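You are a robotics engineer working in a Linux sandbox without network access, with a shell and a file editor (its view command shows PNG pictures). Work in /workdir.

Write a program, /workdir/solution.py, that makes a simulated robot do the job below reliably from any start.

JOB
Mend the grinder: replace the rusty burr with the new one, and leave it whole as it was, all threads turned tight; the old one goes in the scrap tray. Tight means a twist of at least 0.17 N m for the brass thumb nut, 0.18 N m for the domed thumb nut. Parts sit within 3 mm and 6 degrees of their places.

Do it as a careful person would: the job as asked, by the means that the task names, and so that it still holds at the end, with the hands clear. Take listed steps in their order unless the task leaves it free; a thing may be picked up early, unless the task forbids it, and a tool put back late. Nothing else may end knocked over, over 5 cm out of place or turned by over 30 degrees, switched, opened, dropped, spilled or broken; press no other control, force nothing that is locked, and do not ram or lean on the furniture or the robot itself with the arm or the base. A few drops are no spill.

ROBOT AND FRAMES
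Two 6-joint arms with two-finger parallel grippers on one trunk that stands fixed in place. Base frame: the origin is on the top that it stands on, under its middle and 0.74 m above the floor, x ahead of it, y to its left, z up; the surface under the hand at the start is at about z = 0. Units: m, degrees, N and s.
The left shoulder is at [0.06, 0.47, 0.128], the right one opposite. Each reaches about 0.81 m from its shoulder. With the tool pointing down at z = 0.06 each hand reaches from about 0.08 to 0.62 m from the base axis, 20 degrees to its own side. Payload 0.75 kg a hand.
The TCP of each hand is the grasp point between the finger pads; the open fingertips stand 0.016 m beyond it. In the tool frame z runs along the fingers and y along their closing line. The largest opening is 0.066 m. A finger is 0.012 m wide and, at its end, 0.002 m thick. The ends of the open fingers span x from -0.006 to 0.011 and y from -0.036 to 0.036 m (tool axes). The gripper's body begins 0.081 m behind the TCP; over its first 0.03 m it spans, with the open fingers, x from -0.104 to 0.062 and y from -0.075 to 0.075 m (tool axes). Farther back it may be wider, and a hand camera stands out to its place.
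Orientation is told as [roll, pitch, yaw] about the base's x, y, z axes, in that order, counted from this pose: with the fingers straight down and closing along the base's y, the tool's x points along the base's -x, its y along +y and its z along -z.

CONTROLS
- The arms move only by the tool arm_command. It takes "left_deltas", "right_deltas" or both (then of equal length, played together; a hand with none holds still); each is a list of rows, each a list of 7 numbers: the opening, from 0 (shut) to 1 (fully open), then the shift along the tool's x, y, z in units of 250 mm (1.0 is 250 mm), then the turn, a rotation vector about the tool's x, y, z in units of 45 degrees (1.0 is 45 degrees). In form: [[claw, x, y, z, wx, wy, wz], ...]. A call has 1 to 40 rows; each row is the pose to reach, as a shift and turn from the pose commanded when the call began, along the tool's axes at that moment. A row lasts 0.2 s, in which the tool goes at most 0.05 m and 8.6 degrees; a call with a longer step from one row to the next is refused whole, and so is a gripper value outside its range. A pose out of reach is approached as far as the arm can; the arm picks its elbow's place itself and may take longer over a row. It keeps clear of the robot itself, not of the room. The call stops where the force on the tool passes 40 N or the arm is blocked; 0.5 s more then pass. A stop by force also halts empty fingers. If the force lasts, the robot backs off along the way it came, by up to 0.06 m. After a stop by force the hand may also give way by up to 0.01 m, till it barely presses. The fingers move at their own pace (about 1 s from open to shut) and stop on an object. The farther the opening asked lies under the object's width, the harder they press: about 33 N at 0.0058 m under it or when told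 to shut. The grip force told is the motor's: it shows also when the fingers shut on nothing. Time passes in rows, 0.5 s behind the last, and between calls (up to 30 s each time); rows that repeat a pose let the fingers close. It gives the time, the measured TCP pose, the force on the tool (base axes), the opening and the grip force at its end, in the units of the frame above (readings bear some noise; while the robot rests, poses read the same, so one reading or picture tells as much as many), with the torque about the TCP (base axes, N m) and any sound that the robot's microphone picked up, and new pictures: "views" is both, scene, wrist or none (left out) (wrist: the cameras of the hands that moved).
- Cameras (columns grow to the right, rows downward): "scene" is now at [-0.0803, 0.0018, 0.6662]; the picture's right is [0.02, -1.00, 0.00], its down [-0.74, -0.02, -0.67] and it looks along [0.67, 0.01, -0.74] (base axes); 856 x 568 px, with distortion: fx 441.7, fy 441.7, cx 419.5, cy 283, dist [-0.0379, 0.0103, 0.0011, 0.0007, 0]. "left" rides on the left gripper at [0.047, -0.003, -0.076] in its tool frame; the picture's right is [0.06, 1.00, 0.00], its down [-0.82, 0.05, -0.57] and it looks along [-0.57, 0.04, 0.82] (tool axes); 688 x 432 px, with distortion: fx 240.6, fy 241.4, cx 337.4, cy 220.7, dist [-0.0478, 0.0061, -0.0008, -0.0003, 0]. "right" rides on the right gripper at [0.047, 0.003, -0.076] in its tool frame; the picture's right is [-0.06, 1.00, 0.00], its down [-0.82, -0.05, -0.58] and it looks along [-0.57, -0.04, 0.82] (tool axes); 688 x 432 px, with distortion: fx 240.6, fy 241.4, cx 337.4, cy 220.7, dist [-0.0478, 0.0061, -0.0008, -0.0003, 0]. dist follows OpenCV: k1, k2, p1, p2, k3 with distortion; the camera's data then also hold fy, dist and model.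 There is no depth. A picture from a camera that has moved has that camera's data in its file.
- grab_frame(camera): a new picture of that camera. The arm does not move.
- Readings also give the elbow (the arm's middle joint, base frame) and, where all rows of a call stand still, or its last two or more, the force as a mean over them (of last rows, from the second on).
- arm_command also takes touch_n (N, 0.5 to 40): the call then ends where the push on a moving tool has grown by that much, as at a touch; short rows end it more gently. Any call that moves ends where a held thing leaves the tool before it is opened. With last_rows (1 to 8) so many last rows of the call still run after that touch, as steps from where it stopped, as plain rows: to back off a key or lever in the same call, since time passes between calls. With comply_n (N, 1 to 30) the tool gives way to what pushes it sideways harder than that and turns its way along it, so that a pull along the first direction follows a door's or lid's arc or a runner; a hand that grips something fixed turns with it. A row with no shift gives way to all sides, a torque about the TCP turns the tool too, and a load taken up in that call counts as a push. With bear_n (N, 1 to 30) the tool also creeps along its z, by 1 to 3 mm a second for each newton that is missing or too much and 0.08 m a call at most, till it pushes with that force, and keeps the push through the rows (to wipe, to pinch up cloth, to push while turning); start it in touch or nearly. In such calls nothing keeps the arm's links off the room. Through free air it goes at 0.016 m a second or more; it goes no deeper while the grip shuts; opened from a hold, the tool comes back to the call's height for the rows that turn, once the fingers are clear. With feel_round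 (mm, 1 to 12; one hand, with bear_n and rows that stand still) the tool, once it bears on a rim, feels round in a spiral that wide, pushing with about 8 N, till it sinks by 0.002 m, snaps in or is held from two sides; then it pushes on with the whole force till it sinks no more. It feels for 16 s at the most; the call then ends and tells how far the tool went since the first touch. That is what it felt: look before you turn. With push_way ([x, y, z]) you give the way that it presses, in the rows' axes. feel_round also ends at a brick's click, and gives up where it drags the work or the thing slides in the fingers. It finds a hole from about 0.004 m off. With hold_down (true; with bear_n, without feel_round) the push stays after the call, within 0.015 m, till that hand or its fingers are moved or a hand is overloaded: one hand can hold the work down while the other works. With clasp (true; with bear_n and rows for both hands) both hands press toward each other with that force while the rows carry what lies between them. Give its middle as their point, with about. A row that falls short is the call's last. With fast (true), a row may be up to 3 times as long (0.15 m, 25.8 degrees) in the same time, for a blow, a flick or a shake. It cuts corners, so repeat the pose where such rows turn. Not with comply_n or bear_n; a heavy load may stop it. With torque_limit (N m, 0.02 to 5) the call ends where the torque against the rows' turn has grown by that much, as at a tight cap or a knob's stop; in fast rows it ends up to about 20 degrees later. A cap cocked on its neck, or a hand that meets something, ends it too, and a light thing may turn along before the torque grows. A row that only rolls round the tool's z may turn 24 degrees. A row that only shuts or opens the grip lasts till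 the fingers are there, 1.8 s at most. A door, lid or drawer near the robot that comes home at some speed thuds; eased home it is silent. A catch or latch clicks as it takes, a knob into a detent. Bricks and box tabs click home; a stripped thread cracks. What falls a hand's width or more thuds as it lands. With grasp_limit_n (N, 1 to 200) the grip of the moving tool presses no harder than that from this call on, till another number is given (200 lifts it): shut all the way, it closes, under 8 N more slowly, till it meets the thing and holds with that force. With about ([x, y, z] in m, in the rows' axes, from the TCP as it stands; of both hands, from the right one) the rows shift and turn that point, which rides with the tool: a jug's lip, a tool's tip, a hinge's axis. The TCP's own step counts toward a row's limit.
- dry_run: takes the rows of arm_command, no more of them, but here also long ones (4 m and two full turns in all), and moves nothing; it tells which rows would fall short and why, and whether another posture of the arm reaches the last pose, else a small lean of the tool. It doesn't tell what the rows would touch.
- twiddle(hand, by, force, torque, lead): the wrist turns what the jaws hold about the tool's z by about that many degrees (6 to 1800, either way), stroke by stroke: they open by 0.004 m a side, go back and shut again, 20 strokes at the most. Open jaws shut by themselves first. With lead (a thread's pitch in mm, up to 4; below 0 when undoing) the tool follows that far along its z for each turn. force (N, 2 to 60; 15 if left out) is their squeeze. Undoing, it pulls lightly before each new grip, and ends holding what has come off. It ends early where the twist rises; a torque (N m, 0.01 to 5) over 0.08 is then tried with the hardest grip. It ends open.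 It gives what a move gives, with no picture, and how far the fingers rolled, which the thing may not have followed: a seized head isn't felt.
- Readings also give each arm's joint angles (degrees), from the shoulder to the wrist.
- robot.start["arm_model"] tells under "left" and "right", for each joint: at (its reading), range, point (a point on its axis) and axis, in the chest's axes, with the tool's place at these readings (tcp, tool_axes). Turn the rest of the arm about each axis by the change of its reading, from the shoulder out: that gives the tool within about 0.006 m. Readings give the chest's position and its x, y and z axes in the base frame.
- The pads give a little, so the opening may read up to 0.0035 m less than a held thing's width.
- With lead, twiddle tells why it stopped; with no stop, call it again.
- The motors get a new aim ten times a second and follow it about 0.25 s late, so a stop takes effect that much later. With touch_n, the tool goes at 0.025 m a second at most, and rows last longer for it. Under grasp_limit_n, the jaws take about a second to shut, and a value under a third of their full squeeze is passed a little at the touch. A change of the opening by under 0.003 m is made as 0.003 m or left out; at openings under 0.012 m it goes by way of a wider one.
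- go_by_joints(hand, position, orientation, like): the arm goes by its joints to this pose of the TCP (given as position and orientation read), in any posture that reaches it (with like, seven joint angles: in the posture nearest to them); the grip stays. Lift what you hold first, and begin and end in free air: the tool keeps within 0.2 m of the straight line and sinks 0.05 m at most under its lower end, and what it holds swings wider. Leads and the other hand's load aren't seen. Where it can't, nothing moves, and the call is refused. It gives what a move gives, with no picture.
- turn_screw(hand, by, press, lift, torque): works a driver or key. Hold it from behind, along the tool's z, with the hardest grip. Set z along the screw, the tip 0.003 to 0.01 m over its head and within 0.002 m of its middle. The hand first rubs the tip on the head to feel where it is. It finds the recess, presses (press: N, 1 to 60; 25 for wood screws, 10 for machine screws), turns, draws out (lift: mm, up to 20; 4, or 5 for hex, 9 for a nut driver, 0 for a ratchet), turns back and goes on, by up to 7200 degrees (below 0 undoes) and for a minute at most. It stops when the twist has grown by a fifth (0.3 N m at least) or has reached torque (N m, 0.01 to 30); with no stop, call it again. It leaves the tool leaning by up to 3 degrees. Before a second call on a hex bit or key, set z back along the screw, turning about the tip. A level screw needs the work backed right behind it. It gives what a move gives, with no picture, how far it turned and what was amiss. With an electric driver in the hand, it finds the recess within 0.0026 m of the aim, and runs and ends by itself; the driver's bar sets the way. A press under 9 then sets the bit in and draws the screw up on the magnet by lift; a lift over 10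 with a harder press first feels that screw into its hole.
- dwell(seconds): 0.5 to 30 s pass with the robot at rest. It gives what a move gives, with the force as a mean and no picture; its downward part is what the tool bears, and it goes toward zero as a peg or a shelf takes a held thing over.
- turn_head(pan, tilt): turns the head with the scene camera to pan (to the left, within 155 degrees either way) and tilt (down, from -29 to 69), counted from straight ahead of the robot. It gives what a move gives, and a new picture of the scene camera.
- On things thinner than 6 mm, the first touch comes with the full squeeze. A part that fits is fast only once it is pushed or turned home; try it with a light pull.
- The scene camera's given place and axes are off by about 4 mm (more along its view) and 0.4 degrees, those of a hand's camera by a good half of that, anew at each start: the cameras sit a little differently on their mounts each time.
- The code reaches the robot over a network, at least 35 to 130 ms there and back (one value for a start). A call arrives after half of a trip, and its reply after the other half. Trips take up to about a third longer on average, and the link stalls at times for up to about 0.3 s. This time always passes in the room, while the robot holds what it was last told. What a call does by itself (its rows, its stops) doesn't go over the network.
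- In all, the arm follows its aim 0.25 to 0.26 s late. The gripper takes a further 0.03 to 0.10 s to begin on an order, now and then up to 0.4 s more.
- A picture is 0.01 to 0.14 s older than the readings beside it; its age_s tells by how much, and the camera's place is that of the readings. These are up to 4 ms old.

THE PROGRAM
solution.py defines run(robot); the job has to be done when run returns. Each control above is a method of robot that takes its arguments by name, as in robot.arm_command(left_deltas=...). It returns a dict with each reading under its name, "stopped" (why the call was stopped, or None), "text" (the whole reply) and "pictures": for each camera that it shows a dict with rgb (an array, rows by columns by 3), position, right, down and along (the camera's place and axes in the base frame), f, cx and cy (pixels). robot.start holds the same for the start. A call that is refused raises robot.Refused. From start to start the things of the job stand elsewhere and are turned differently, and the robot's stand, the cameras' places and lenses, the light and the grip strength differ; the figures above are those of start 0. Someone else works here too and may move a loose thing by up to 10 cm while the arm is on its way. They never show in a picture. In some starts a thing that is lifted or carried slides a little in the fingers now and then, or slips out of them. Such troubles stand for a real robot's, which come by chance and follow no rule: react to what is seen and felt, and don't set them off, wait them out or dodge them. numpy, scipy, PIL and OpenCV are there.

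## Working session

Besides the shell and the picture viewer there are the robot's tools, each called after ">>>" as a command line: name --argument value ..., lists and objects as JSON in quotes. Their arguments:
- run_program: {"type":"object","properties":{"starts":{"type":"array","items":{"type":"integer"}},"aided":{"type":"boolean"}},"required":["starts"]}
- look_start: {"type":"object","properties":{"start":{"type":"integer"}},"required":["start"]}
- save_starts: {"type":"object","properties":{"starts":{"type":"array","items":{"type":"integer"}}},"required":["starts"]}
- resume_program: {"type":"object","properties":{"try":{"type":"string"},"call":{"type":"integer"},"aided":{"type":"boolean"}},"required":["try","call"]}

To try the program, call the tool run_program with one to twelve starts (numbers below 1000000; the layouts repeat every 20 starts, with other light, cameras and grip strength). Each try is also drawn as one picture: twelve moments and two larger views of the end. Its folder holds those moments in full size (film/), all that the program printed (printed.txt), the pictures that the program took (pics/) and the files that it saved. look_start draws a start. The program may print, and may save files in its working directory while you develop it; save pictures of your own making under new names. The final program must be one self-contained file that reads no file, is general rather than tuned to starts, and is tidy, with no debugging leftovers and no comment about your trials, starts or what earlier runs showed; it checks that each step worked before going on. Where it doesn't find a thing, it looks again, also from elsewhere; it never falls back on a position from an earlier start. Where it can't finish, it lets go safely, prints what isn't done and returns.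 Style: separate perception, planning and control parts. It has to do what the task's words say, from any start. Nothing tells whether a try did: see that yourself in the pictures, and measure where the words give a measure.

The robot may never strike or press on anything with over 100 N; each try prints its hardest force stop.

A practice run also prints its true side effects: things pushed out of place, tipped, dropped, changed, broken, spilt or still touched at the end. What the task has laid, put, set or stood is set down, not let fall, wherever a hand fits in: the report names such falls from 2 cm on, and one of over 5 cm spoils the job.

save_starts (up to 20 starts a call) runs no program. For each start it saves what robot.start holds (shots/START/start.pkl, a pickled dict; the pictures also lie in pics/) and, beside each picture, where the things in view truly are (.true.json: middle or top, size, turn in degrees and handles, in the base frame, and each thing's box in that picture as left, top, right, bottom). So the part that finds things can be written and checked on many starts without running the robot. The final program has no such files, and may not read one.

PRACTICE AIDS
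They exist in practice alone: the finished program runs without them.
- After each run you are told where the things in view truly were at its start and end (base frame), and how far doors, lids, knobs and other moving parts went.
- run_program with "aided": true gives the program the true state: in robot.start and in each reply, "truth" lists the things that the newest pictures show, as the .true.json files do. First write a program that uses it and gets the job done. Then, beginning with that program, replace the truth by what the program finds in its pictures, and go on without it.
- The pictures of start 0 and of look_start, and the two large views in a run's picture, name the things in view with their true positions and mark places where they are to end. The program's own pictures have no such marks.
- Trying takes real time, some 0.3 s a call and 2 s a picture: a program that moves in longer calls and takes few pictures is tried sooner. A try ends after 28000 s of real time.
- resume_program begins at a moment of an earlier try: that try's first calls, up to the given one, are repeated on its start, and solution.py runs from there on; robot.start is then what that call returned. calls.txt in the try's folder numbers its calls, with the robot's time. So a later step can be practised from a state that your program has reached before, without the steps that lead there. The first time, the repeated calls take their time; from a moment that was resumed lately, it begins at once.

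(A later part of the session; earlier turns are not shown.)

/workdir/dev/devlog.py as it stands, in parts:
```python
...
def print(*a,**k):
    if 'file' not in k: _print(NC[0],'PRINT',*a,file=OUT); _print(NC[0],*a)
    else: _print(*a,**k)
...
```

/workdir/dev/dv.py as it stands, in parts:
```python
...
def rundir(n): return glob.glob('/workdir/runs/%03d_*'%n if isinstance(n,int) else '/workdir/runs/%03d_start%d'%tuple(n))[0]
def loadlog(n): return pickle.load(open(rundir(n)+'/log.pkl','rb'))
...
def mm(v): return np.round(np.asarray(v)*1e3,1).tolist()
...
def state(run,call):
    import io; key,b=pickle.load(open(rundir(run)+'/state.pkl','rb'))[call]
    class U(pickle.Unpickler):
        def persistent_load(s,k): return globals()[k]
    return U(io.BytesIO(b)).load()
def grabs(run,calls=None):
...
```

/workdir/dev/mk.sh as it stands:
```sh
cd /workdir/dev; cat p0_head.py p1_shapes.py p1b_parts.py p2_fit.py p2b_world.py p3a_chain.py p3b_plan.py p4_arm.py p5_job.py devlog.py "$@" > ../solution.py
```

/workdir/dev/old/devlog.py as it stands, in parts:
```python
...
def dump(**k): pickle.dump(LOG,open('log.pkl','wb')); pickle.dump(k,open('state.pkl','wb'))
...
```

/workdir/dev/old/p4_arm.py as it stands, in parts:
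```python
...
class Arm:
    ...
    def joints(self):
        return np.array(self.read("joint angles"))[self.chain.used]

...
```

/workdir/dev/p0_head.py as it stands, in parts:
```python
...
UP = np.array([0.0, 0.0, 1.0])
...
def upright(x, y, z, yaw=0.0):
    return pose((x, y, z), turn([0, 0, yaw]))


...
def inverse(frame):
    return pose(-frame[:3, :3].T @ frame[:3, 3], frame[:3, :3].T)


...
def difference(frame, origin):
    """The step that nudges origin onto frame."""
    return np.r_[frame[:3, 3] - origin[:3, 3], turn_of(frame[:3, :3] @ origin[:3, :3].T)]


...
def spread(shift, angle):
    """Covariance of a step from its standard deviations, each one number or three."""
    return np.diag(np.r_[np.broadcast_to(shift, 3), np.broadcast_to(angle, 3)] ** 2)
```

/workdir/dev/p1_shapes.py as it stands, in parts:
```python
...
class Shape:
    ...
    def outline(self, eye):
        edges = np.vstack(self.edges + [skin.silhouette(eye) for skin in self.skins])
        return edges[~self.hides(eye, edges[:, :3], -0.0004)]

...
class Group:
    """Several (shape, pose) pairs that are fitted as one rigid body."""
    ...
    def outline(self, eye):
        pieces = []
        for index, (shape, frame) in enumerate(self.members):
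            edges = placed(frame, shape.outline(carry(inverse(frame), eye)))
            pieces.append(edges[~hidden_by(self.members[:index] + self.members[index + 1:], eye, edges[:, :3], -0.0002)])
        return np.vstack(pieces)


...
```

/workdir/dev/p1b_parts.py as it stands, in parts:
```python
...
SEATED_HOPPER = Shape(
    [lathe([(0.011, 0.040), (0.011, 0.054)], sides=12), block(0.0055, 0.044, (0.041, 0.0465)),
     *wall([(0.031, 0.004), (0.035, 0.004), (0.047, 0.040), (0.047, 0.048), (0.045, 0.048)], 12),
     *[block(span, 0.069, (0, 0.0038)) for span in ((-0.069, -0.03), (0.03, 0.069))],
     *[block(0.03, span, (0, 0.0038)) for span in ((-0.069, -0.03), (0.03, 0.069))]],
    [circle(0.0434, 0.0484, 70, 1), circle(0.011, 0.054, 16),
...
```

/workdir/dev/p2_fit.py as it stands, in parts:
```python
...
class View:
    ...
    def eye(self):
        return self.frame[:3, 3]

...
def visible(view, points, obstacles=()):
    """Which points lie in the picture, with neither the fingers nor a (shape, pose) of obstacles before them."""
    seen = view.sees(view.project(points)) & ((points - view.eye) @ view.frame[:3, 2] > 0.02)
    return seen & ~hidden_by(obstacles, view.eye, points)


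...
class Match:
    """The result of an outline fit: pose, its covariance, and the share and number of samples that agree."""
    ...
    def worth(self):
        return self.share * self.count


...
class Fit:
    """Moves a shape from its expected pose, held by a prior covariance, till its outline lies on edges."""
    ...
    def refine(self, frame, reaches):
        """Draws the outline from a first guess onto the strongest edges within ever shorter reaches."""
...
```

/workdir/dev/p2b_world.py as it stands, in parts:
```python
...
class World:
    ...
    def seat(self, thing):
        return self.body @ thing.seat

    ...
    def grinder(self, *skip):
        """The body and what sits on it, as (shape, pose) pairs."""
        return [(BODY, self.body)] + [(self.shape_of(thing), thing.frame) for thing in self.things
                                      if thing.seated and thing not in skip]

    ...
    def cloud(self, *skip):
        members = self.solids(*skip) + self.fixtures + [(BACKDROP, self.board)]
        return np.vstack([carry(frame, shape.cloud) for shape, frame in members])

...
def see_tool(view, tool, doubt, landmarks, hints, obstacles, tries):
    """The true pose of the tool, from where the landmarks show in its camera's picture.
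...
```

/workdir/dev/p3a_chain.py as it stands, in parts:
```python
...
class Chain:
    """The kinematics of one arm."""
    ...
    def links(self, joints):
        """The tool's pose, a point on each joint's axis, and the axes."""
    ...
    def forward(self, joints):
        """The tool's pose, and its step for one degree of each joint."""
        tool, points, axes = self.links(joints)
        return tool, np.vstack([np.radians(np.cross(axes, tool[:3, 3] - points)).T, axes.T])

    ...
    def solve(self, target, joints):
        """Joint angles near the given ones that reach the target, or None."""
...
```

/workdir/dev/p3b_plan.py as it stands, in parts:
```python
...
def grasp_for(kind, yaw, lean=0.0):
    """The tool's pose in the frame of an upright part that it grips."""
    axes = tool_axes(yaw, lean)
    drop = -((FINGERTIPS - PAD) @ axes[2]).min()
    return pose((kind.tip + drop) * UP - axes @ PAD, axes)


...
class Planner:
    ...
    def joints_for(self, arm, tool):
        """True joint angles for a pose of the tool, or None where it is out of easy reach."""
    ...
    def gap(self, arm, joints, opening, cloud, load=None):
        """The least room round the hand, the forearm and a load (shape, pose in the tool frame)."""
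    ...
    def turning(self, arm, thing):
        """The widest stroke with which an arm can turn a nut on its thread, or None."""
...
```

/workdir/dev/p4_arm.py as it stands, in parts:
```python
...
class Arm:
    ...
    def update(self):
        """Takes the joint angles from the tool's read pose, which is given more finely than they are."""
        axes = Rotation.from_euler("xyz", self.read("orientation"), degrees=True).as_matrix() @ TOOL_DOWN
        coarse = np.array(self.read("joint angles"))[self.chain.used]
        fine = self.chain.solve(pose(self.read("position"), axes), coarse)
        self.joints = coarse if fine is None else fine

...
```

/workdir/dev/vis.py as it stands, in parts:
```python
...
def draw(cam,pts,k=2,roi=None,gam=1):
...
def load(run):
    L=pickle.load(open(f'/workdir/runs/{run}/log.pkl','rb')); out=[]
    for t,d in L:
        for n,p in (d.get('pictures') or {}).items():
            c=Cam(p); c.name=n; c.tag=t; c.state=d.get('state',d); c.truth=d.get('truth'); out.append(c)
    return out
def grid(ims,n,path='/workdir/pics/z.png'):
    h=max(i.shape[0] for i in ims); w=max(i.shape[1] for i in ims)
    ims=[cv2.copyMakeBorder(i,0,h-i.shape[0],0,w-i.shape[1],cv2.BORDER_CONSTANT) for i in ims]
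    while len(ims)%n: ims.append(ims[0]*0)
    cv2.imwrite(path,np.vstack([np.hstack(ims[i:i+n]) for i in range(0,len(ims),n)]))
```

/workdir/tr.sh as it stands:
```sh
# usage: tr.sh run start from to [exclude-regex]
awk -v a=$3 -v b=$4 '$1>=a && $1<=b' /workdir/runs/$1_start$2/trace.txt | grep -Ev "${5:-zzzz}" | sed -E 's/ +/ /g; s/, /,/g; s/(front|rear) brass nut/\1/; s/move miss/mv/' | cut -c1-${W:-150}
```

```bash
cd /workdir/dev; export OMP_NUM_THREADS=1; W=170 sh ../tr.sh 017 2 446 633 "move miss|feel miss|roll|travel|lowered" | grep -E "fix|sight|load|TAKE" | sed -E 's/ H \[[^]]*\]//; s/ tilt [0-9]*//' | awk '/fix/{printf "%s ", $0; next}/TAKE/{print;next}{print $2,$(NF-2),$NF}' | cut -c1-130 | head -24; cat > t31.py <<'EOF'
from dv import *
run=(17,2); w=state(run,633); W=w.world
for t in W.things: print(t.name,t.seated,mm(difference(t.frame,W.seat(t))[:3]),difference(t.frame,W.seat(t))[3:].round(1))
for a in w.arms:
    print(a.offsets, w.planner.turning(a,W.nuts[0]))
    th=W.nuts[0]; tool=upright(*W.seat(th)[:3,3])@grasp_for(th.kind,0); low=w.planner.joints_for(a,tool); cloud=W.cloud(th)
    if low is not None: print([round(1e3*w.planner.gap(a,np.r_[low[:5],r],th.kind.opening,cloud),1) for r in range(-160,161,10)])
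EOF
python t31.py
```

```text
446 fix [0.7,-0.5,0.1] [0.0,0.0,-0.1] 0.74 119 sight d=[0,1,-1] -140.0
446 TAKE hopper left lean 0 t 740.8
sight d=[-2,0,2] -90.0
sight d=[-2,0,2] -90.0
sight d=[-2,0,2] -90.0
load d=[-3,0,3] -91.0
464 fix [0.1,-0.5,0.6] [-0.2,-0.1,-0.0] 0.80 28 load d=[-1,1,0] -90.0
469 fix [-0.1,0.2,-0.5] [0.1,0.0,0.0] 0.97 36 load d=[-1,1,0] -90.0
471 fix [-0.0,-0.1,0.1] [-0.0,-0.0,-0.0] 0.89 32 load d=[-1,0,0] -90.0
473 fix [-0.2,0.0,-0.3] [0.0,0.0,-0.0] 0.56 25 473 fix [-0.2,0.0,-0.3] [0.0,0.0,-0.0] 0.56 25 load d=[0,1,1] -90.0
475 fix [-0.1,0.2,-0.1] [0.0,0.0,0.0] 0.59 26 475 fix [-0.1,0.2,-0.1] [0.0,0.0,0.0] 0.59 26 load d=[-1,1,0] -90.0
497 fix [0.0,0.3,0.0] [0.1,0.1,0.1] 0.93 77 load d=[-1,1,0] -90.0
501 fix [-0.5,-0.4,-0.4] [-0.0,-0.2,-0.0] 0.86 197 sight d=[-1,1,0] -90.0
501 TAKE rear right lean 0 t 805.0
sight d=[-3,1,0] -112.0
sight d=[-2,1,1] -112.0
sight d=[-2,1,1] -112.0
load d=[-2,1,1] -112.0
520 fix [0.6,0.1,-0.8] [-0.2,-0.3,-0.3] 0.92 128 load d=[0,1,1] 61.0
525 fix [0.2,0.2,-0.3] [-0.0,-0.1,0.0] 0.91 129 load d=[0,1,0] 61.0
534 fix [-0.2,0.0,0.4] [-0.0,0.1,-0.0] 0.84 116 load d=[-1,1,1] 61.0
538 fix [0.4,-0.1,-0.1] [0.1,0.0,-0.0] 0.88 161 sight d=[-1,1,0] -14.0
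543 fix [-0.3,-0.1,0.3] [-0.0,-0.0,0.0] 0.87 145 sight d=[-1,1,1] 140.0
550 fix [0.1,0.2,-0.1] [-0.0,0.0,-0.1] 0.82 130 sight d=[-1,1,0] -71.0
domed nut False [127.8, 158.6, -151.5] [  0.1   0.1 135.2]
crank False [147.7, 79.0, -139.5] [-0.2  0.1 -0.2]
front brass nut False [184.7, 183.1, -89.6] [-0.  -0.  74.8]
rear brass nut True [-1.5, -2.0, 0.1] [ 0.3  0.3 -0.4]
hopper True [0.1, 0.5, 0.5] [0.5 0.1 0.1]
rusty burr False [-4.5, -418.8, -90.2] [ -0.1   0.1 -30.4]
new burr True [-0.1, -0.0, -0.1] [-0.1 -0.   0. ]
[-0.3466  1.0749 -1.2975 -1.3318  3.5152 -0.3888] None
[np.float64(2.0), np.float64(2.0), np.float64(2.0), np.float64(2.2), np.float64(2.0), np.float64(-0.5), np.float64(-2.6), np.float64(-2.8), np.float64(-2.0), np.float64(-1.1), np.float64(-2.4), np.float64(-2.5), np.float64(-2.6), np.float64(-2.0), np.float64(2.0), np.float64(2.0), np.float64(2.0), np.float64(2.0), np.float64(2.0), np.float64(2.0), np.float64(2.2), np.float64(2.2), np.float64(1.3), np.float64(-1.2), np.float64(-2.7), np.float64(-3.2), np.float64(-2.1), np.float64(-1.1), np.float64(-2.5), np.float64(-2.6), np.float64(-2.1), np.float64(-2.0), np.float64(2.1)]
[-1.9617  0.9655 -2.4184  4.1131  2.4995 -3.9321] None
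```

```bash
cd /workdir; W=130 sh tr.sh 017 2 596 633 "zzz" | sed -E 's/ tilt [0-9]*//; s/ w [0-9.]*\/[0-9]*//' | cut -c1-105; cd dev; cat > t32.py <<'EOF'
from dv import *
for s in eval(sys.argv[2]):
    L=loadlog((int(sys.argv[1]),s)); last=None; out=[]
    for l in L:
        if l[0]=='grab' and l[2]['truth']:
            t=[t for t in l[2]['truth'] if t['name']=='grounds drawer']
            if t:
                k=(t[0]['centre'][0],t[0]['centre'][1],t[0]['yaw'])
                if k!=last: out.append((l[3],k)); last=k
    print(s,out)
EOF
python t32.py 17 "[2,3,16,19]"
```

```text
596 roll 2 -74.67473535988626 p [350.2,1.3,122.3] F [3.4,4.8,1.4] Tz 0.0 yaw 173
597 >> stopped in row 4 (right hand): the torque grew by the amount asked; the commanded pose is now the 
597 roll 3 75.0 p [349.9,2.0,122.2] F [-5.6,-8.8,-0.1] Tz -0.08 yaw 165
598 roll 3 2.0 p [349.8,2.0,122.1] F [3.1,4.9,6.3] Tz 0.12 yaw 165
599 roll 3 2.0 p [349.9,2.0,122.2] F [-0.9,-5.3,-0.2] Tz 0.13 yaw 163
600 roll 3 2.0 p [349.7,2.1,122.2] F [-0.4,-0.5,-1.0] Tz 0.11 yaw 161
601 roll 3 2.0 p [350.3,1.8,122.1] F [1.8,4.6,5.3] Tz -0.05 yaw 158
602 roll 3 2.0 p [350.7,1.8,122.0] F [-0.5,0.0,4.5] Tz 0.0 yaw 156
603 roll 3 2.0 p [351.0,1.6,122.0] F [0.0,-0.8,3.7] Tz -0.01 yaw 154
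604 roll 3 2.0 p [351.0,1.6,122.0] F [-0.7,-1.2,0.2] Tz 0.1 yaw 153
606 roll 2 -20.972248214473126 p [350.6,1.6,122.0] F [-1.6,-3.5,-1.6] Tz -0.02 yaw 173
607 >> stopped in row 4 (right hand): the torque grew by the amount asked; the commanded pose is now the 
607 roll 3 75.0 p [350.9,1.8,121.1] F [-4.4,-7.3,-0.1] Tz -0.18 yaw 169
608 roll 3 2.0 p [350.9,1.8,121.1] F [-0.2,-0.4,0.2] Tz 0.07 yaw 169
609 roll 3 2.0 p [350.9,1.8,121.1] F [1.0,1.4,4.6] Tz 0.22 yaw 168
610 roll 3 2.0 p [350.9,1.7,121.1] F [-0.4,-1.2,1.7] Tz 0.23 yaw 167
611 roll 3 2.0 p [350.9,1.7,121.1] F [-0.9,-2.6,-0.1] Tz 0.26 yaw 165
612 roll 3 2.0 p [350.5,1.8,121.1] F [-3.3,-7.5,-0.1] Tz 0.27 yaw 162
613 roll 3 2.0 p [350.4,1.9,121.1] F [-2.3,-5.5,0.2] Tz 0.29 yaw 160
614 roll 3 2.0 p [350.0,2.1,121.1] F [3.8,6.7,6.5] Tz 0.19 yaw 158
615 roll 3 2.0 p [349.6,2.2,121.1] F [1.1,2.6,6.5] Tz 0.18 yaw 156
616 roll 3 2.0 p [350.0,2.1,121.1] F [0.4,-1.8,1.3] Tz 0.17 yaw 154
617 roll 3 2.0 p [350.3,1.8,121.1] F [-0.7,-1.2,1.9] Tz -0.05 yaw 150
618 roll 3 2.0 p [350.8,1.4,121.1] F [-2.0,-3.0,0.5] Tz -0.02 yaw 149
619 roll 3 2.0 p [351.2,1.2,121.1] F [0.0,0.6,2.3] Tz 0.0 yaw 147
621 roll 2 -26.76616403087101 p [350.6,1.0,121.5] F [-4.5,-6.8,-1.9] Tz 0.0 yaw 173
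622 fix [0.0,0.1,0.0] [-0.0,-0.1,0.1] 0.32 56
622 fix [0.0,0.1,0.0] [0.0,-0.1,0.1] 0.32 56
622 sight rear True 0.83/60#0 [-1.1,-1.9,0.6] tl 0 TRUE d=[2,3,1] yaw 48.0
628 >> stopped in row 3 (right hand): the torque grew by the amount asked; the commanded pose is now the 
628 roll 3 75.0 p [349.8,2.0,121.6] F [2.2,2.6,-0.3] Tz 0.02 yaw 173
629 roll 3 2.0 p [349.8,2.0,121.5] F [1.4,1.4,1.8] Tz 0.26 yaw 173
630 roll 3 2.0 p [349.8,2.0,121.5] F [-2.3,-5.5,0.3] Tz 0.46 yaw 172
632 mv [-0.5,-0.3,-1.4] p [349.2,1.7,142.1] F [-5.2,-9.7,-2.5] Tz 0.01
633 fix [-0.2,0.3,-1.0] [-0.0,0.0,0.1] 0.43 85
633 fix [-0.2,0.3,-0.9] [-0.0,0.0,0.1] 0.43 85
633 sight rear True 0.85/61#0 [-1.6,-2.0,0.1] tl 0 TRUE d=[2,3,0] yaw 41.0
633 BRING front seat t 1026.3
633 TAKE front left lean 0 t 1026.3
2 [(6, (0.272, 0.06, -90.0)), (25, (0.271, 0.06, -90.0)), (258, (0.272, 0.06, -90.0)), (268, (0.271, 0.06, -90.0)), (560, (0.271, 0.059, -91.0)), (566, (0.27, 0.059, -91.0)), (569, (0.27, 0.059, -92.0)), (575, (0.27, 0.058, -92.0)), (1189, (0.27, 0.057, -92.0))]
3 [(6, (0.271, 0.11, -90.0)), (32, (0.272, 0.11, -90.0)), (847, (0.272, 0.109, -90.0))]
16 [(6, (0.272, 0.06, -90.0)), (301, (0.27, 0.059, -91.0)), (665, (0.27, 0.059, -92.0))]
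19 [(5, (0.271, 0.06, -90.0)), (622, (0.271, 0.059, -91.0)), (647, (0.27, 0.059, -91.0)), (883, (0.271, 0.059, -91.0))]
```

```bash
cd /workdir; W=130 sh tr.sh 017 2 549 596 ">>" | sed -E 's/ tilt [0-9]*//; s/ w [0-9.]*\/[0-9]*//; s/\.[0-9]{5,}//' | cut -c1-95; python - <<'EOF'
import pickle
L=pickle.load(open('/workdir/runs/017_start2/log.pkl','rb'))
for l in L:
    if l[0]=='grab' and l[3] in (560,): 
        for t in l[2]['truth']:
            if 'brass' in t['name']: print(t)
EOF
```

```text
549 roll 18 75.0 p [352.3,4.9,120.2] F [0.8,0.6,0.9] Tz 0.02 yaw 173
550 fix [0.1,0.2,-0.1] [-0.0,0.0,-0.1] 0.82 130
550 sight rear True 0.78/51#0 [0.3,-0.0,5.2] tl 0 TRUE d=[-1,1,0] yaw -71.0
555 roll 18 75.0 p [351.7,3.8,124.7] F [2.3,4.5,0.6] Tz -0.01 yaw 173
556 fix [0.5,0.4,0.0] [0.0,-0.0,0.2] 0.82 135
556 sight rear True 0.78/56#0 [0.2,-0.2,4.7] tl 0 TRUE d=[0,2,1] yaw 68.0
559 roll 18 75.0 p [351.3,3.2,124.2] F [5.4,9.4,1.6] Tz 0.02 yaw 173
560 fix [0.6,0.5,-0.1] [0.0,0.0,0.3] 0.78 129
560 sight rear True 0.83/60#0 [0.1,-0.3,4.0] tl 0 TRUE d=[1,3,1] yaw -148.0
562 roll 18 75.0 p [351.4,3.4,124.3] F [3.0,4.0,-0.2] Tz 0.01 yaw 174
563 fix [0.5,0.4,0.0] [-0.0,0.0,0.2] 0.81 135
563 sight rear True 0.81/58#0 [0.1,-0.1,3.4] tl 0 TRUE d=[1,3,0] yaw -5.0
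565 roll 18 75.0 p [351.1,3.0,123.9] F [0.7,1.7,-1.0] Tz 0.0 yaw 174
566 fix [0.5,0.4,-0.1] [-0.0,-0.0,0.1] 0.83 135
566 sight rear True 0.79/57#0 [0.2,-0.1,2.8] tl 0 TRUE d=[1,3,1] yaw 139.0
568 roll 18 75.0 p [350.9,3.1,125.4] F [4.4,7.8,0.5] Tz -0.02 yaw 174
569 fix [0.6,0.8,0.1] [0.1,-0.0,-0.0] 0.39 63
569 fix [0.6,0.8,0.1] [0.1,-0.0,-0.0] 0.37 60
569 sight rear True 0.82/58#0 [-1.1,-1.7,2.1] tl 0 TRUE d=[2,3,0] yaw -81.0
574 roll 18 75.0 p [350.4,0.4,119.5] F [-2.7,-4.0,-1.1] Tz 0.01 yaw 173
575 fix [-0.2,-0.1,-0.4] [-0.0,0.0,0.1] 0.30 53
575 fix [-0.2,-0.1,-0.4] [-0.0,0.0,0.1] 0.30 54
575 sight rear True 0.88/60#0 [-1.1,-1.7,1.5] tl 0 TRUE d=[2,3,0] yaw 69.0
579 roll 6 75.0 p [349.9,2.0,120.5] F [2.8,4.7,1.1] Tz -0.01 yaw 173
580 fix [-0.1,0.1,-0.4] [0.0,-0.0,0.1] 0.35 61
580 fix [-0.1,0.1,-0.4] [0.0,-0.0,0.1] 0.34 59
580 sight rear True 0.79/57#0 [-1.1,-1.9,1.3] tl 0 TRUE d=[2,3,0] yaw -2.0
582 roll 3 75.0 p [350.3,2.0,120.3] F [-1.8,-3.4,-3.8] Tz 0.06 yaw 99
584 roll 2 -74 p [349.9,2.0,120.7] F [2.7,5.5,0.6] Tz -0.01 yaw 173
585 roll 3 75.0 p [350.3,2.1,120.5] F [-1.0,-2.2,-1.5] Tz 0.06 yaw 99
587 roll 2 -75 p [350.1,1.9,122.9] F [2.2,4.1,1.0] Tz 0.0 yaw 173
588 roll 3 75.0 p [350.2,1.0,122.5] F [2.4,3.2,1.7] Tz 0.01 yaw 99
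590 roll 2 -74 p [350.1,0.8,122.6] F [-2.1,-5.0,-1.4] Tz -0.02 yaw 173
591 fix [0.3,-0.0,0.7] [0.1,-0.0,-0.0] 0.26 47
591 fix [0.3,-0.0,0.7] [0.1,-0.0,-0.0] 0.26 47
591 sight rear True 0.83/60#0 [-1.2,-1.9,0.9] tl 0 TRUE d=[2,3,1] yaw 138.0
594 roll 3 75.0 p [350.3,2.2,119.2] F [0.2,-0.9,0.2] Tz 0.06 yaw 99
596 roll 2 -74 p [350.2,1.3,122.3] F [3.4,4.8,1.4] Tz 0.0 yaw 173
{'name': 'brass thumb nut', 'centre': [0.425, 0.294, 0.02], 'size': [0.024, 0.024, 0.016], 'yaw': -35.0, 'tilt': 0, 'foot_top_z': [0.012, 0.028]}
{'name': 'brass thumb nut', 'centre': [0.35, 0.001, 0.112], 'size': [0.024, 0.024, 0.016], 'yaw': -148.0, 'tilt': 0, 'foot_top_z': [0.104, 0.12]}
```

```bash
cd /workdir/dev; export OMP_NUM_THREADS=1 OPENBLAS_NUM_THREADS=1; cat > t33.py <<'EOF'
# builds a set of fixes: python t33.py RUN "[starts]"
from dv import *
import re,time
def cases(run,per=3):
    lines=[l for l in open(rundir(run)+'/trace.txt') if l[:1].isdigit()]
    groups=[]; c0=None
    for l in lines:
        n=int(l.split()[0])
        if ' BRING ' in l: c0=n
        if ' travel ' in l: groups.append([c0,[]])
        if ' fix ' in l and n not in groups[-1][1]: groups[-1][1].append(n)
    first=[int(l.split()[0]) for l in lines if ' BRING ' in l]
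    S=pickle.load(open(rundir(run)+'/state.pkl','rb'))
    pick={}
    for c0,g in groups:
        if g:
            for n in (sorted({g[0],g[len(g)//2],g[-1]}) if per else g): pick[n]=(c0,n==g[0])
    L=loadlog(run); reads={}; rd={}
    for l in L:
        if l[0] not in('grab','look'): rd=l[2]
        reads[l[3]]=rd
    Ws={}
    for v in grabs(run,pick):
        c0,isfirst=pick[v.i]; align='fits' not in v.d
        if align: c0=min([c for c in first if c>=v.i],default=first[-1])
        if c0 not in Ws: Ws={c0:state(run,c0)}
        w=Ws[c0]; W=w.world; arm=[a for a in w.arms if a.side==v.cam][0]; w.rig.reading.update(reads[v.i]); arm.update()
        th=None if align else [t for t in W.things if t.name==S[c0][0][0]][0]
        unsure=[t for t in W.things if t.seated and t is not W.hopper]
        hints=[(t.kind.shape,t.frame) for t in unsure if t.kind.thread and t is not th]; others=[(t.kind.shape,t.frame) for t in unsure if not t.kind.thread and t is not th]
        marks=W.grinder(*unsure); held=any(re.match(r'%d +load '%v.i,l) for l in lines)
        if th is not None and not any(re.match(r'%d +crank_w'%v.i,l) for l in lines):
            F=max(v.d['fits'],key=lambda f:f[3])[2]
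            if th is W.hopper and not held:
                if not th.seated: marks=marks+[(SEATED_HOPPER,W.seat(th))]
            else: others.append((th.kind.shape,F))
        after=v.frame@inverse(v.d['mount']); v.frame=v.d['tool']@v.d['mount']
        yield dict(run=run,call=v.i,side=v.cam,joints=arm.joints.copy(),chain=arm.chain,first=isfirst,align=align,tool=v.d['tool'],after=after,body=W.body,marks=marks,hints=hints,others=others,view=v,weight=th.kind.weight if held else 0,name=th.name if th else 'align',truth=v.d['truth'])
def wide(c):
    v=c['view']; T=c['after']; best=None
    for rnd in range(3):
        v.frame=T@v.d['mount']; big=c['align'] and rnd==0
        m=see_tool(v,T,spread(.015,3) if big else spread(.004,.8),c['marks'],c['hints'],c['others'],50 if big else 8)
        if best is None or m.worth()>best.worth(): best=m
        T=best.frame
        if best.share>.8 and not big: break
    v.frame=T@v.d['mount']; G=Group([(s,inverse(T)@f) for s,f in c['marks']])
    m=Fit(v,G,T,spread(.02,4),c['hints']+c['others']).refine(T,(1.5,))
    return Match(T@inverse(m.frame)@T,m.covariance,m.share,m.count)
if __name__=='__main__':
    for s in eval(sys.argv[2]):
        run=(int(sys.argv[1]),s); out=[]
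        for c in cases(run):
            if run==(17,2) and c['call']>640: break
            m=wide(c); d={k:c[k] for k in('run','call','side','joints','first','align','tool','after','body','weight','name','truth')}; d.update(chain=c['chain'].__dict__,seen=m.frame,cov=m.covariance,share=m.share,count=m.count); out.append(d)
        pickle.dump(out,open('/workdir/dev/fix_%d_%d.pkl'%run,'wb')); print(run,len(out),flush=True)
EOF
(time python t33.py 17 "[3,2]" > /tmp/a.txt 2>&1 &) ; time timeout 560 python t33.py 17 "[16,19]"; cat /tmp/a.txt
```

```text
(17, 16) 43
(17, 19) 48
real	1m28.630s
user	1m26.823s
sys	0m0.514s
```

```bash
cd /workdir/dev; sleep 45; cat /tmp/a.txt; cat > t34.py <<'EOF'
from dv import *
for s in (2,3,16,19):
    D=pickle.load(open('fix_17_%d.pkl'%s,'rb')); print(s,'share pct',np.percentile([d['share'] for d in D],[5,25,50,75]).round(2))
    for d in D:
        e=difference(d['seen'],d['after']); 
        if d['weight']==0 and (np.linalg.norm(e[:3])>.0015 or d['share']<.62): print('  ',d['call'],d['name'][:5],d['side'],mm(e[:3]),e[3:].round(1),'%.2f/%d'%(d['share'],d['count']))
EOF
python t34.py
```

```text
(17, 3) 88
(17, 2) 29
2 share pct [0.74 0.8  0.85 0.89]
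   7 align right [2.5, -8.5, 1.0] [-0.3  4.1  1.9] 0.82/214
   12 align left [2.9, 9.5, -1.4] [3.3 0.6 0.1] 0.80/225
   633 rear  right [1.4, 2.4, 0.1] [-0.3 -0.1  1.2] 0.88/169
3 share pct [0.54 0.68 0.82 0.88]
   7 align right [2.2, 12.3, 2.7] [ 0.1 -5.3  4.5] 0.77/174
   12 align left [12.4, 5.8, 0.6] [ 2.9  0.2 -0.9] 0.81/220
   200 rear  left [0.6, -0.9, -1.4] [1.1 0.7 0.3] 0.90/120
   475 align right [-0.8, 1.7, 0.1] [-0.4  0.2 -0.5] 0.81/208
   480 align left [2.4, -0.0, -0.6] [ 0.  -0.1 -0.6] 0.86/221
   532 align left [1.4, 0.3, -0.7] [0.1 0.1 0. ] 0.85/218
   1078 front left [4.8, 2.4, -7.3] [-0.9 -0.5 -0.7] 0.81/105
   1134 front left [3.8, 3.0, -3.0] [-1.5 -0.9 -1. ] 0.76/104
   1189 front left [3.6, 2.3, -3.2] [-1.1 -1.1 -0.7] 0.73/99
   1215 align left [4.4, -1.8, -2.1] [-0.5 -1.7  0.4] 0.88/289
   1231 front left [-3.3, 1.0, 2.5] [-1.3  0.9  0.3] 0.82/117
   1258 front left [-3.6, 0.5, 2.2] [-1.4  0.8  0.2] 0.82/132
   1388 align left [-0.9, -1.8, 3.0] [0.3 0.2 0.1] 0.99/87
16 share pct [0.72 0.84 0.88 0.91]
   7 align right [7.3, -4.7, -1.8] [-0.8  1.8 -0.6] 0.72/195
   12 align left [2.9, 3.7, -0.9] [-0.3  1.9 -3.3] 0.79/225
   301 rear  right [2.7, 2.8, -0.2] [0.  0.1 1.1] 0.89/135
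   375 rusty right [-0.0, -2.7, -0.4] [1.  0.1 1. ] 0.82/133
   377 rusty right [-0.2, -3.2, -0.6] [1.  0.1 1.2] 0.84/112
   851 align left [2.9, -0.5, 0.2] [ 0.2  1.6 -0.6] 0.89/49
19 share pct [0.66 0.8  0.87 0.9 ]
   6 align right [-2.8, 5.9, -2.1] [ 0.6 -1.3 -1.6] 0.80/214
   10 align left [-8.1, -6.5, -0.3] [-3.7  0.5  0.8] 0.91/252
   209 rear  right [-0.3, -0.8, -1.3] [ 0.9 -0.1 -0.1] 0.87/159
   501 align right [-2.2, 1.5, 0.3] [-0.3  0.  -0.3] 0.83/214
   506 align left [-1.7, 0.8, -0.4] [-0.2  0.1 -0.4] 0.85/220
   702 front left [-3.7, 0.9, -1.1] [-1.7 -2.  -0.1] 0.77/135
   766 crank left [-1.3, 2.6, 0.2] [-1.4 -0.6 -0. ] 0.87/154
   784 crank left [-0.8, 1.3, 0.5] [-1.1 -0.5  0.3] 0.75/103
   788 crank left [-1.0, 2.0, 0.3] [-1.2 -0.5  0.3] 0.81/142
   804 domed left [-1.0, 1.9, 0.4] [-0.8 -0.5  0.2] 0.89/127
   846 align left [0.3, 4.2, -1.9] [-0.6 -0.3 -0. ] 0.96/54
   848 align left [-0.0, 1.0, 1.4] [-1.2 -0.3  0.1] 0.97/57
```

```bash
cd /workdir/dev; export OMP_NUM_THREADS=1 OPENBLAS_NUM_THREADS=1; cat > t35.py <<'EOF'
from dv import *
from scipy.optimize import minimize
def load(f):
    D=pickle.load(open(f,'rb')); off={}; out=[]; body0=D[-1]['body']
    for d in D:
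        ch=Chain.__new__(Chain); ch.__dict__=d['chain']; d['ch']=ch
        d['seen']=body0@inverse(d['body'])@d['seen']; d['tool']=body0@inverse(d['body'])@d['tool']
        if d['side'] not in off: off[d['side']]=ch.solve(d['seen'],d['joints'])-d['joints']
        q=d['joints']+off[d['side']]; T,J=ch.forward(q); _,P,A=ch.links(q)
        d['y']=difference(d['seen'],T)+J@off[d['side']]; d['J']=J
        masses=[(P[1]*.5+P[2]*.5,.8,1),(P[2]*.5+P[4]*.5,.8,2),(P[4]*.5+T[:3,3]*.5,.8,5),(T[:3,3],d['weight']/10,5)]
        d['tau']=np.array([sum(np.cross(p-P[j],-9.8*m*UP)@A[j] for p,m,k in masses if k>=j) for j in range(6)])
        r=T[:3,3]-body0[:3,3]; B=np.zeros((6,4)); B[:3,:3]=-np.eye(3); B[:3,3]=-np.radians(np.cross(UP,r)); B[5,3]=-1; d['B']=B
        d['M']=np.kron(np.eye(2),T[:3,:3]); d['P']=P
        d['Lk']=np.array([np.r_[(b-a)/np.linalg.norm(b-a),0,0,0] for a,b in((P[1],P[2]),(P[2],P[4]))]).T
        r=T[:3,3]-P[0]; S=np.eye(6); S[:3,3:]=np.radians(np.cross(np.eye(3),r)).T; d['S']=S
        if d['share']>.6: out.append(d)
    return out
RUNS=[load(f) for f in sorted(glob.glob('fix_*.pkl'))]
BASE=dict(off=2.,comp=1e-4,mt=1e-3,mr=1e-3,bxy=1e-3,byaw=1e-3,base=1e-3,baser=1e-3,link=1e-3,walk0=.08,walk=.01,white=1e-3,bw=1e-3,nt=.5,nr=.1,k=1.)
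def play(h,show=False):
    nll=0; errs=[]
    for D in RUNS:
        one=np.r_[[h['off']]*6,[h['comp']*x for x in(0,1,2,6,6,0)],[h['mt']*1e-3]*3,[h['mr']]*3,[h['base']*1e-3]*3,[h['baser']]*3,[h['link']*1e-3]*2]; n=len(one)
        P=np.diag(np.r_[one,one,h['bxy']*1e-3,h['bxy']*1e-3,1e-5,h['byaw']]**2); x=np.zeros(2*n+4); last={}
        for d in D:
            o=0 if d['side']=='left' else n; H=np.zeros((6,2*n+4)); J=d['J']
            H[:,o:o+n]=np.c_[J,J*d['tau'],d['M'],d['S'],d['Lk']]; H[:,-4:]=d['B']
            known=d['side'] in last
            if known:
                tr=np.linalg.norm((d['joints']-last[d['side']])*[1,1,1,1,1,.3]); P[o:o+6,o:o+6]+=np.eye(6)*min(h['walk0']+h['walk']*tr,.5)**2
            last[d['side']]=d['joints']
            if not d['first']: P[-4:,-4:]+=np.diag([1e-3,1e-3,0,.6])**2*h['bw']**2
            R=d['cov']*h['k']**2+spread(h['nt']*1e-3,h['nr'])+J@J.T*h['white']**2
            e=d['y']-H@x; S=H@P@H.T+R; m=e@np.linalg.solve(S,e)
            if known:
                nll+=.5*np.linalg.slogdet(S*1e3)[1]+5*np.log1p(m/4)
                if d['first']:
                    Pp=H@P@H.T+spread(.002,.5); errs.append(Pp@np.linalg.solve(Pp+d['cov'],e))
                    if show and np.linalg.norm(errs[-1][:3])>.003: print(d['run'],d['call'],d['name'],d['side'],mm(errs[-1][:3]),errs[-1][3:].round(1),round(m))
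            K=P@H.T@np.linalg.inv(S); x=x+K@e; P=P-K@H@P
        if show: print('x',x[:6].round(1),x[6:12].round(2),mm(x[12:15]),x[15:18].round(1),mm(x[18:21]),x[21:24].round(1),mm(x[24:26]),'body',mm(x[-4:-1]),x[-1].round(1))
    errs=np.array(errs); return nll,mm(np.sqrt((errs[:,:3]**2).mean(0))),np.sqrt((errs[:,3:]**2).mean(0)).round(2),mm(np.percentile(np.linalg.norm(errs[:,:3],axis=1),[50,90,100]))
def tune(**free):
    keys=list(free); f=lambda z:play({**BASE,**dict(zip(keys,np.exp(z)))})[0]
    r=minimize(f,np.log(list(free.values())),method='L-BFGS-B',options=dict(maxiter=15,eps=1e-4)); h={**BASE,**dict(zip(keys,np.exp(r.x)))}
    print({k:round(float(h[k]),3) for k in keys},play(h),flush=True); return h
if __name__=='__main__':
    print(play(BASE))
    c=dict(walk0=.08,walk=.01,nt=.5,nr=.1,k=1.)
    tune(**c)
    tune(**c,bxy=5,byaw=.7,bw=.5)
    tune(**c,bxy=5,byaw=.7,bw=.5,comp=.2,white=.1)
    h=tune(**c,bxy=5,byaw=.7,bw=.5,comp=.2,white=.1,mt=.5,mr=.2,base=2,baser=.2,link=1); play(h,True)
EOF
time python t35.py
```

```text
(np.float64(378.46180712932073), [1.2, 2.4, 1.8], array([0.3 , 0.34, 0.27]), [1.5, 5.0, 11.9])
{'walk0': 0.0, 'walk': 0.003, 'nt': 0.195, 'nr': 0.089, 'k': 1.185} (np.float64(72.67562973181954), [1.2, 2.3, 1.6], array([0.31, 0.31, 0.24]), [1.5, 4.6, 11.4])
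{'walk0': 0.008, 'walk': 0.001, 'nt': 0.105, 'nr': 0.106, 'k': 0.695, 'bxy': 6.671, 'byaw': 0.93, 'bw': 0.161} (np.float64(-405.95959325381693), [0.8, 0.8, 1.0], array([0.27, 0.29, 0.15]), [0.7, 2.2, 5.3])
{'walk0': 0.007, 'walk': 0.001, 'nt': 0.115, 'nr': 0.108, 'k': 0.617, 'bxy': 6.245, 'byaw': 0.965, 'bw': 0.16, 'comp': 0.042, 'white': 0.002} (np.float64(-417.94601784443114), [0.8, 0.7, 1.0], array([0.27, 0.29, 0.15]), [0.7, 2.4, 5.3])
{'walk0': 0.012, 'walk': 0.0, 'nt': 0.07, 'nr': 0.081, 'k': 0.709, 'bxy': 4.908, 'byaw': 0.903, 'bw': 0.147, 'comp': 0.029, 'white': 0.003, 'mt': 0.108, 'mr': 0.101, 'base': 1.614, 'baser': 0.487, 'link': 0.244} (np.float64(-520.2046056743326), [0.6, 0.7, 0.9], array([0.26, 0.28, 0.14]), [0.6, 1.7, 4.7])
x [-0.5 -1.   0.3  1.9  0.8 -3.2] [ 0.   -0.02 -0.02 -0.09  0.2   0.  ] [0.2, -0.1, 0.0] [-0.  0.  0.] [0.3, 0.4, 1.4] [1.1 0.6 0. ] [-0.1, -0.3] body [-8.0, -3.2, -0.0] -1.4
x [-0.4  0.  -0.1  2.1 -3.1  0.4] [ 0.   -0.02 -0.02  0.04 -0.17  0.  ] [-0.0, 0.2, 0.0] [ 0.3  0.1 -0. ] [-0.7, 1.1, -1.4] [-0.   0.1  0. ] [-0.1, -0.1] body [10.0, -7.1, 0.0] -1.2
x [ 0.2  0.6 -0.1 -1.1  3.1 -0.1] [ 0.   -0.01 -0.06 -0.01  0.02  0.  ] [0.1, -0.1, 0.0] [ 0.1  0.  -0. ] [0.4, 1.4, 0.3] [ 0.1 -0.2 -0. ] [0.0, -0.1] body [-6.8, -0.4, 0.0] -1.6
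(17, 3) 743 hopper left [-0.4, -0.5, -4.3] [-0.   0.1 -0. ] 50
(17, 3) 794 hopper left [-0.1, -0.6, -4.2] [-0.1  0.1 -0. ] 49
(17, 3) 1231 front brass nut left [-3.6, 0.6, 3.0] [-0.8  1.1  0.3] 580
x [-0.4 -1.7 -0.3 -1.6  2.4 -0.8] [ 0.   -0.01  0.07 -0.21 -0.2   0.  ] [0.2, 0.0, 0.1] [0.  0.2 0. ] [1.0, -2.1, 0.1] [1.1 1.6 0. ] [-0.0, -0.6] body [-7.5, 3.4, -0.0] 1.7
real	0m23.269s
user	0m23.164s
sys	0m0.064s
```

```bash
cd /workdir/dev; export OMP_NUM_THREADS=1 OPENBLAS_NUM_THREADS=1; cat > t36.py <<'EOF'
from t35 import *
def play2(h,show=False):
    errs=[]; nll=0
    for D in RUNS:
        P=np.diag(np.r_[[1,1,1,2.5,2.5,2.5]*2,.006,.006,1.]**2); x=np.zeros(15); last={}; tr_=[]
        for d in D:
            o=0 if d['side']=='left' else 6; H=np.zeros((6,15)); H[:,o:o+6]=d['J']; H[:,12:]=d['B'][:,[0,1,3]]
            known=d['side'] in last
            if known:
                tr=min(np.linalg.norm((d['joints']-last[d['side']])*[1,1,1,1,1,.3]),50); P[o:o+6,o:o+6]+=np.diag(np.repeat([h['a0']+h['a']*tr,h['w0']+h['w']*tr],3))**2
            last[d['side']]=d['joints']
            P[12:,12:]+=np.diag([1e-3,1e-3,.6])**2*h['bw']**2
            R=d['cov']*h['k']**2+spread(h['nt']*1e-3,h['nr']); e=d['y']-H@x; S=H@P@H.T+R; m=e@np.linalg.solve(S,e)
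            if known:
                nll+=.5*np.linalg.slogdet(S*1e3)[1]+5*np.log1p(m/4)
                if d['first'] and not d['weight'] and not (d['align'] and d['count']<100):
                    Pp=H@P@H.T+spread(.002,.3); errs.append(Pp@np.linalg.solve(Pp+d['cov'],e))
                    if show and np.linalg.norm(errs[-1][:3])>.0022: print(d['run'],d['call'],d['name'],d['side'],mm(errs[-1][:3]),errs[-1][3:].round(1),round(m))
            K=P@H.T@np.linalg.inv(S); x=x+K@e; P=P-K@H@P
            t=[t for t in d['truth'] if t['name']=='grounds drawer']
            if t: tr_.append(np.round((D[-1]['body'][:2,3]+x[12:14]-t[0]['centre'][:2]-[.0235,0])*1e3).astype(int).tolist())
        if show: print('body err',tr_[:4],tr_[4::6],x[:12].round(1))
    errs=np.array(errs); return round(nll,3),mm(np.sqrt((errs[:,:3]**2).mean(0))),np.sqrt((errs[:,3:]**2).mean(0)).round(2),mm(np.percentile(np.linalg.norm(errs[:,:3],axis=1),[50,90,100]))
B=dict(a0=.01,a=.001,w0=.03,w=.003,bw=.2,k=1,nt=.01,nr=.01)
for ch in [{},dict(nt=.1,nr=.1),dict(nt=.3,nr=.15),dict(a0=.03),dict(a=.003),dict(w0=.1),dict(w=.008),dict(w=.001),dict(bw=.5),dict(a0=.02,a=.002,w0=.06,w=.004,bw=.4)]: print(ch,play2({**B,**ch}))
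play2({**B,**dict(a0=.02,a=.002,w0=.06,w=.004,bw=.4)},True)
EOF
python t36.py
```

```text
{} (np.float64(-391.618), [0.8, 0.8, 0.7], array([0.27, 0.28, 0.17]), [0.7, 2.2, 5.4])
{'nt': 0.1, 'nr': 0.1} (np.float64(-375.4), [0.8, 0.8, 0.6], array([0.26, 0.28, 0.17]), [0.7, 2.0, 5.3])
{'nt': 0.3, 'nr': 0.15} (np.float64(-303.495), [0.8, 0.7, 0.6], array([0.25, 0.28, 0.17]), [0.7, 1.9, 5.3])
{'a0': 0.03} (np.float64(-342.907), [0.8, 0.8, 0.7], array([0.26, 0.28, 0.17]), [0.8, 2.2, 5.4])
{'a': 0.003} (np.float64(-316.982), [0.9, 0.8, 0.7], array([0.26, 0.27, 0.17]), [0.8, 2.1, 5.6])
{'w0': 0.1} (np.float64(-294.614), [0.8, 0.8, 0.6], array([0.27, 0.29, 0.18]), [0.7, 2.2, 5.4])
{'w': 0.008} (np.float64(-293.565), [0.8, 0.8, 0.6], array([0.28, 0.3 , 0.19]), [0.7, 2.3, 5.3])
{'w': 0.001} (np.float64(-394.666), [0.8, 0.8, 0.7], array([0.26, 0.26, 0.16]), [0.8, 2.1, 5.4])
{'bw': 0.5} (np.float64(-272.773), [0.9, 0.8, 0.6], array([0.26, 0.28, 0.18]), [0.7, 2.2, 5.3])
{'a0': 0.02, 'a': 0.002, 'w0': 0.06, 'w': 0.004, 'bw': 0.4} (np.float64(-235.417), [0.9, 0.8, 0.7], array([0.27, 0.29, 0.17]), [0.8, 2.2, 5.4])
(17, 16) 861 domed nut left [0.8, -0.9, -1.9] [-0.1 -0.7  0.3] 17
body err [[-2, 0], [-2, -1], [-2, 0], [-2, 0]] [[-2, -1], [1, -1], [-1, -2], [-1, -3], [-2, -3], [-3, -1], [-5, 1]] [-0.4 -0.3  0.6  1.7  0.9 -3.8 -0.3 -0.1  0.3  0.8  1.6  1. ]
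(17, 19) 582 rear brass nut right [1.4, -2.0, -0.1] [ 0.2 -0.3  0.3] 8
body err [[1, -1], [6, -4], [6, -4], [5, -4]] [[5, -4], [6, -3], [6, -3], [6, -4], [8, -6], [9, -5], [11, -7]] [-0.8 -0.1  0.1  2.3 -3.6  0.  -0.2  0.2  0.  -2.  -0.8  1.4]
(17, 2) 209 rear brass nut right [-1.5, 1.7, -1.3] [-0.3 -0.2  0.4] 6
body err [[-8, 3], [-6, 2], [-6, 2], [-5, 3]] [[-5, 3], [-4, 2], [-5, 2], [-5, 3]] [-0.1  0.2 -0.  -1.4  3.1 -1.1 -1.3 -0.1 -0.4  3.9  1.7 -1.8]
(17, 3) 329 rusty burr right [1.7, -1.4, 0.4] [ 0.5 -0.3 -0.2] 5
(17, 3) 1215 align left [1.6, 2.1, -0.1] [ 0.2 -0.2  0.6] 5
(17, 3) 1231 front brass nut left [-4.6, -0.4, 2.8] [-0.8  1.1  0. ] 46
(17, 3) 1315 crank left [1.8, 1.4, 0.0] [ 0.2 -0.4  0.4] 4
body err [[10, -8], [-2, -1], [-3, -1], [-4, -1]] [[-4, -1], [-4, 0], [-6, 2], [-3, 4], [-6, 1], [-6, 0], [-6, 0], [-6, 0], [-7, -1], [-6, -1], [-6, -1], [-6, 0]] [-0.3  0.1 -0.2 -0.8  2.3 -1.   2.7 -0.1  0.5 -3.7 -2.8 -3.9]
```

```bash
cd /workdir/dev; export OMP_NUM_THREADS=1 OPENBLAS_NUM_THREADS=1; W=150 sh ../tr.sh 017 3 1231 1260 "move miss|feel miss|roll|travel" | head -9; cat > t31.py <<'EOF'
from t33 import *
ims=[]
for c in cases((17,3)):
    if c['call']==1231:
        v=c['view']; m=wide(c); print(m.share,m.count,mm(np.sqrt(np.diag(m.covariance))[:3]))
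        for T in (c['after'],m.frame):
            v.frame=T@v.d['mount']; o=Group(c['marks']).outline(v.eye); o=o[visible(v,o[:,:3],c['others'])]
            ims.append(draw(v,[o],k=3,gam=.7,roi=(100,60,400,380)))
grid(ims,2)
EOF
python t31.py
```

```text
1231 fix [-0.3,3.3,-1.2] [0.5,0.2,-0.3] 0.82 107
1231 load 0.87/40#3 H [-0.5,0.1,18.5] rel [1.5,4.0,21.3] [0.1,1.1,-69.1] TRUE d=[7,-2,1] tilt 1 yaw -131.0
1235 fix [0.0,-0.2,-0.1] [-0.2,0.1,-0.0] 0.78 104
1235 load 0.85/39#2 H [-0.6,0.1,18.6] rel [-0.5,-0.1,17.7] [-0.1,0.1,-68.5] TRUE d=[7,-2,1] tilt 0 yaw -131.0
1241 lowered 6.9 p [244.9,163.8,126.4] F [-0.4,-0.6,8.9] Tz 0.02 w 23.9/33
1242 fix [-0.1,0.2,-0.1] [-0.1,-0.0,0.0] 0.75 99
1242 load 0.82/36#2 H [-1.1,0.2,18.8] rel [0.2,-0.2,6.5] [-0.3,0.0,-69.0] TRUE d=[8,-2,1] tilt 0 yaw -133.0
1246 fix [-0.1,-0.2,0.0] [-0.1,0.0,0.0] 0.75 118
1246 sight front True 0.74/53#0 [0.1,-0.2,6.3] tl 0 TRUE d=[8,-2,0] tilt 0 yaw 151.0
0.8181818181818182 117 [0.2, 0.2, 0.2]
```

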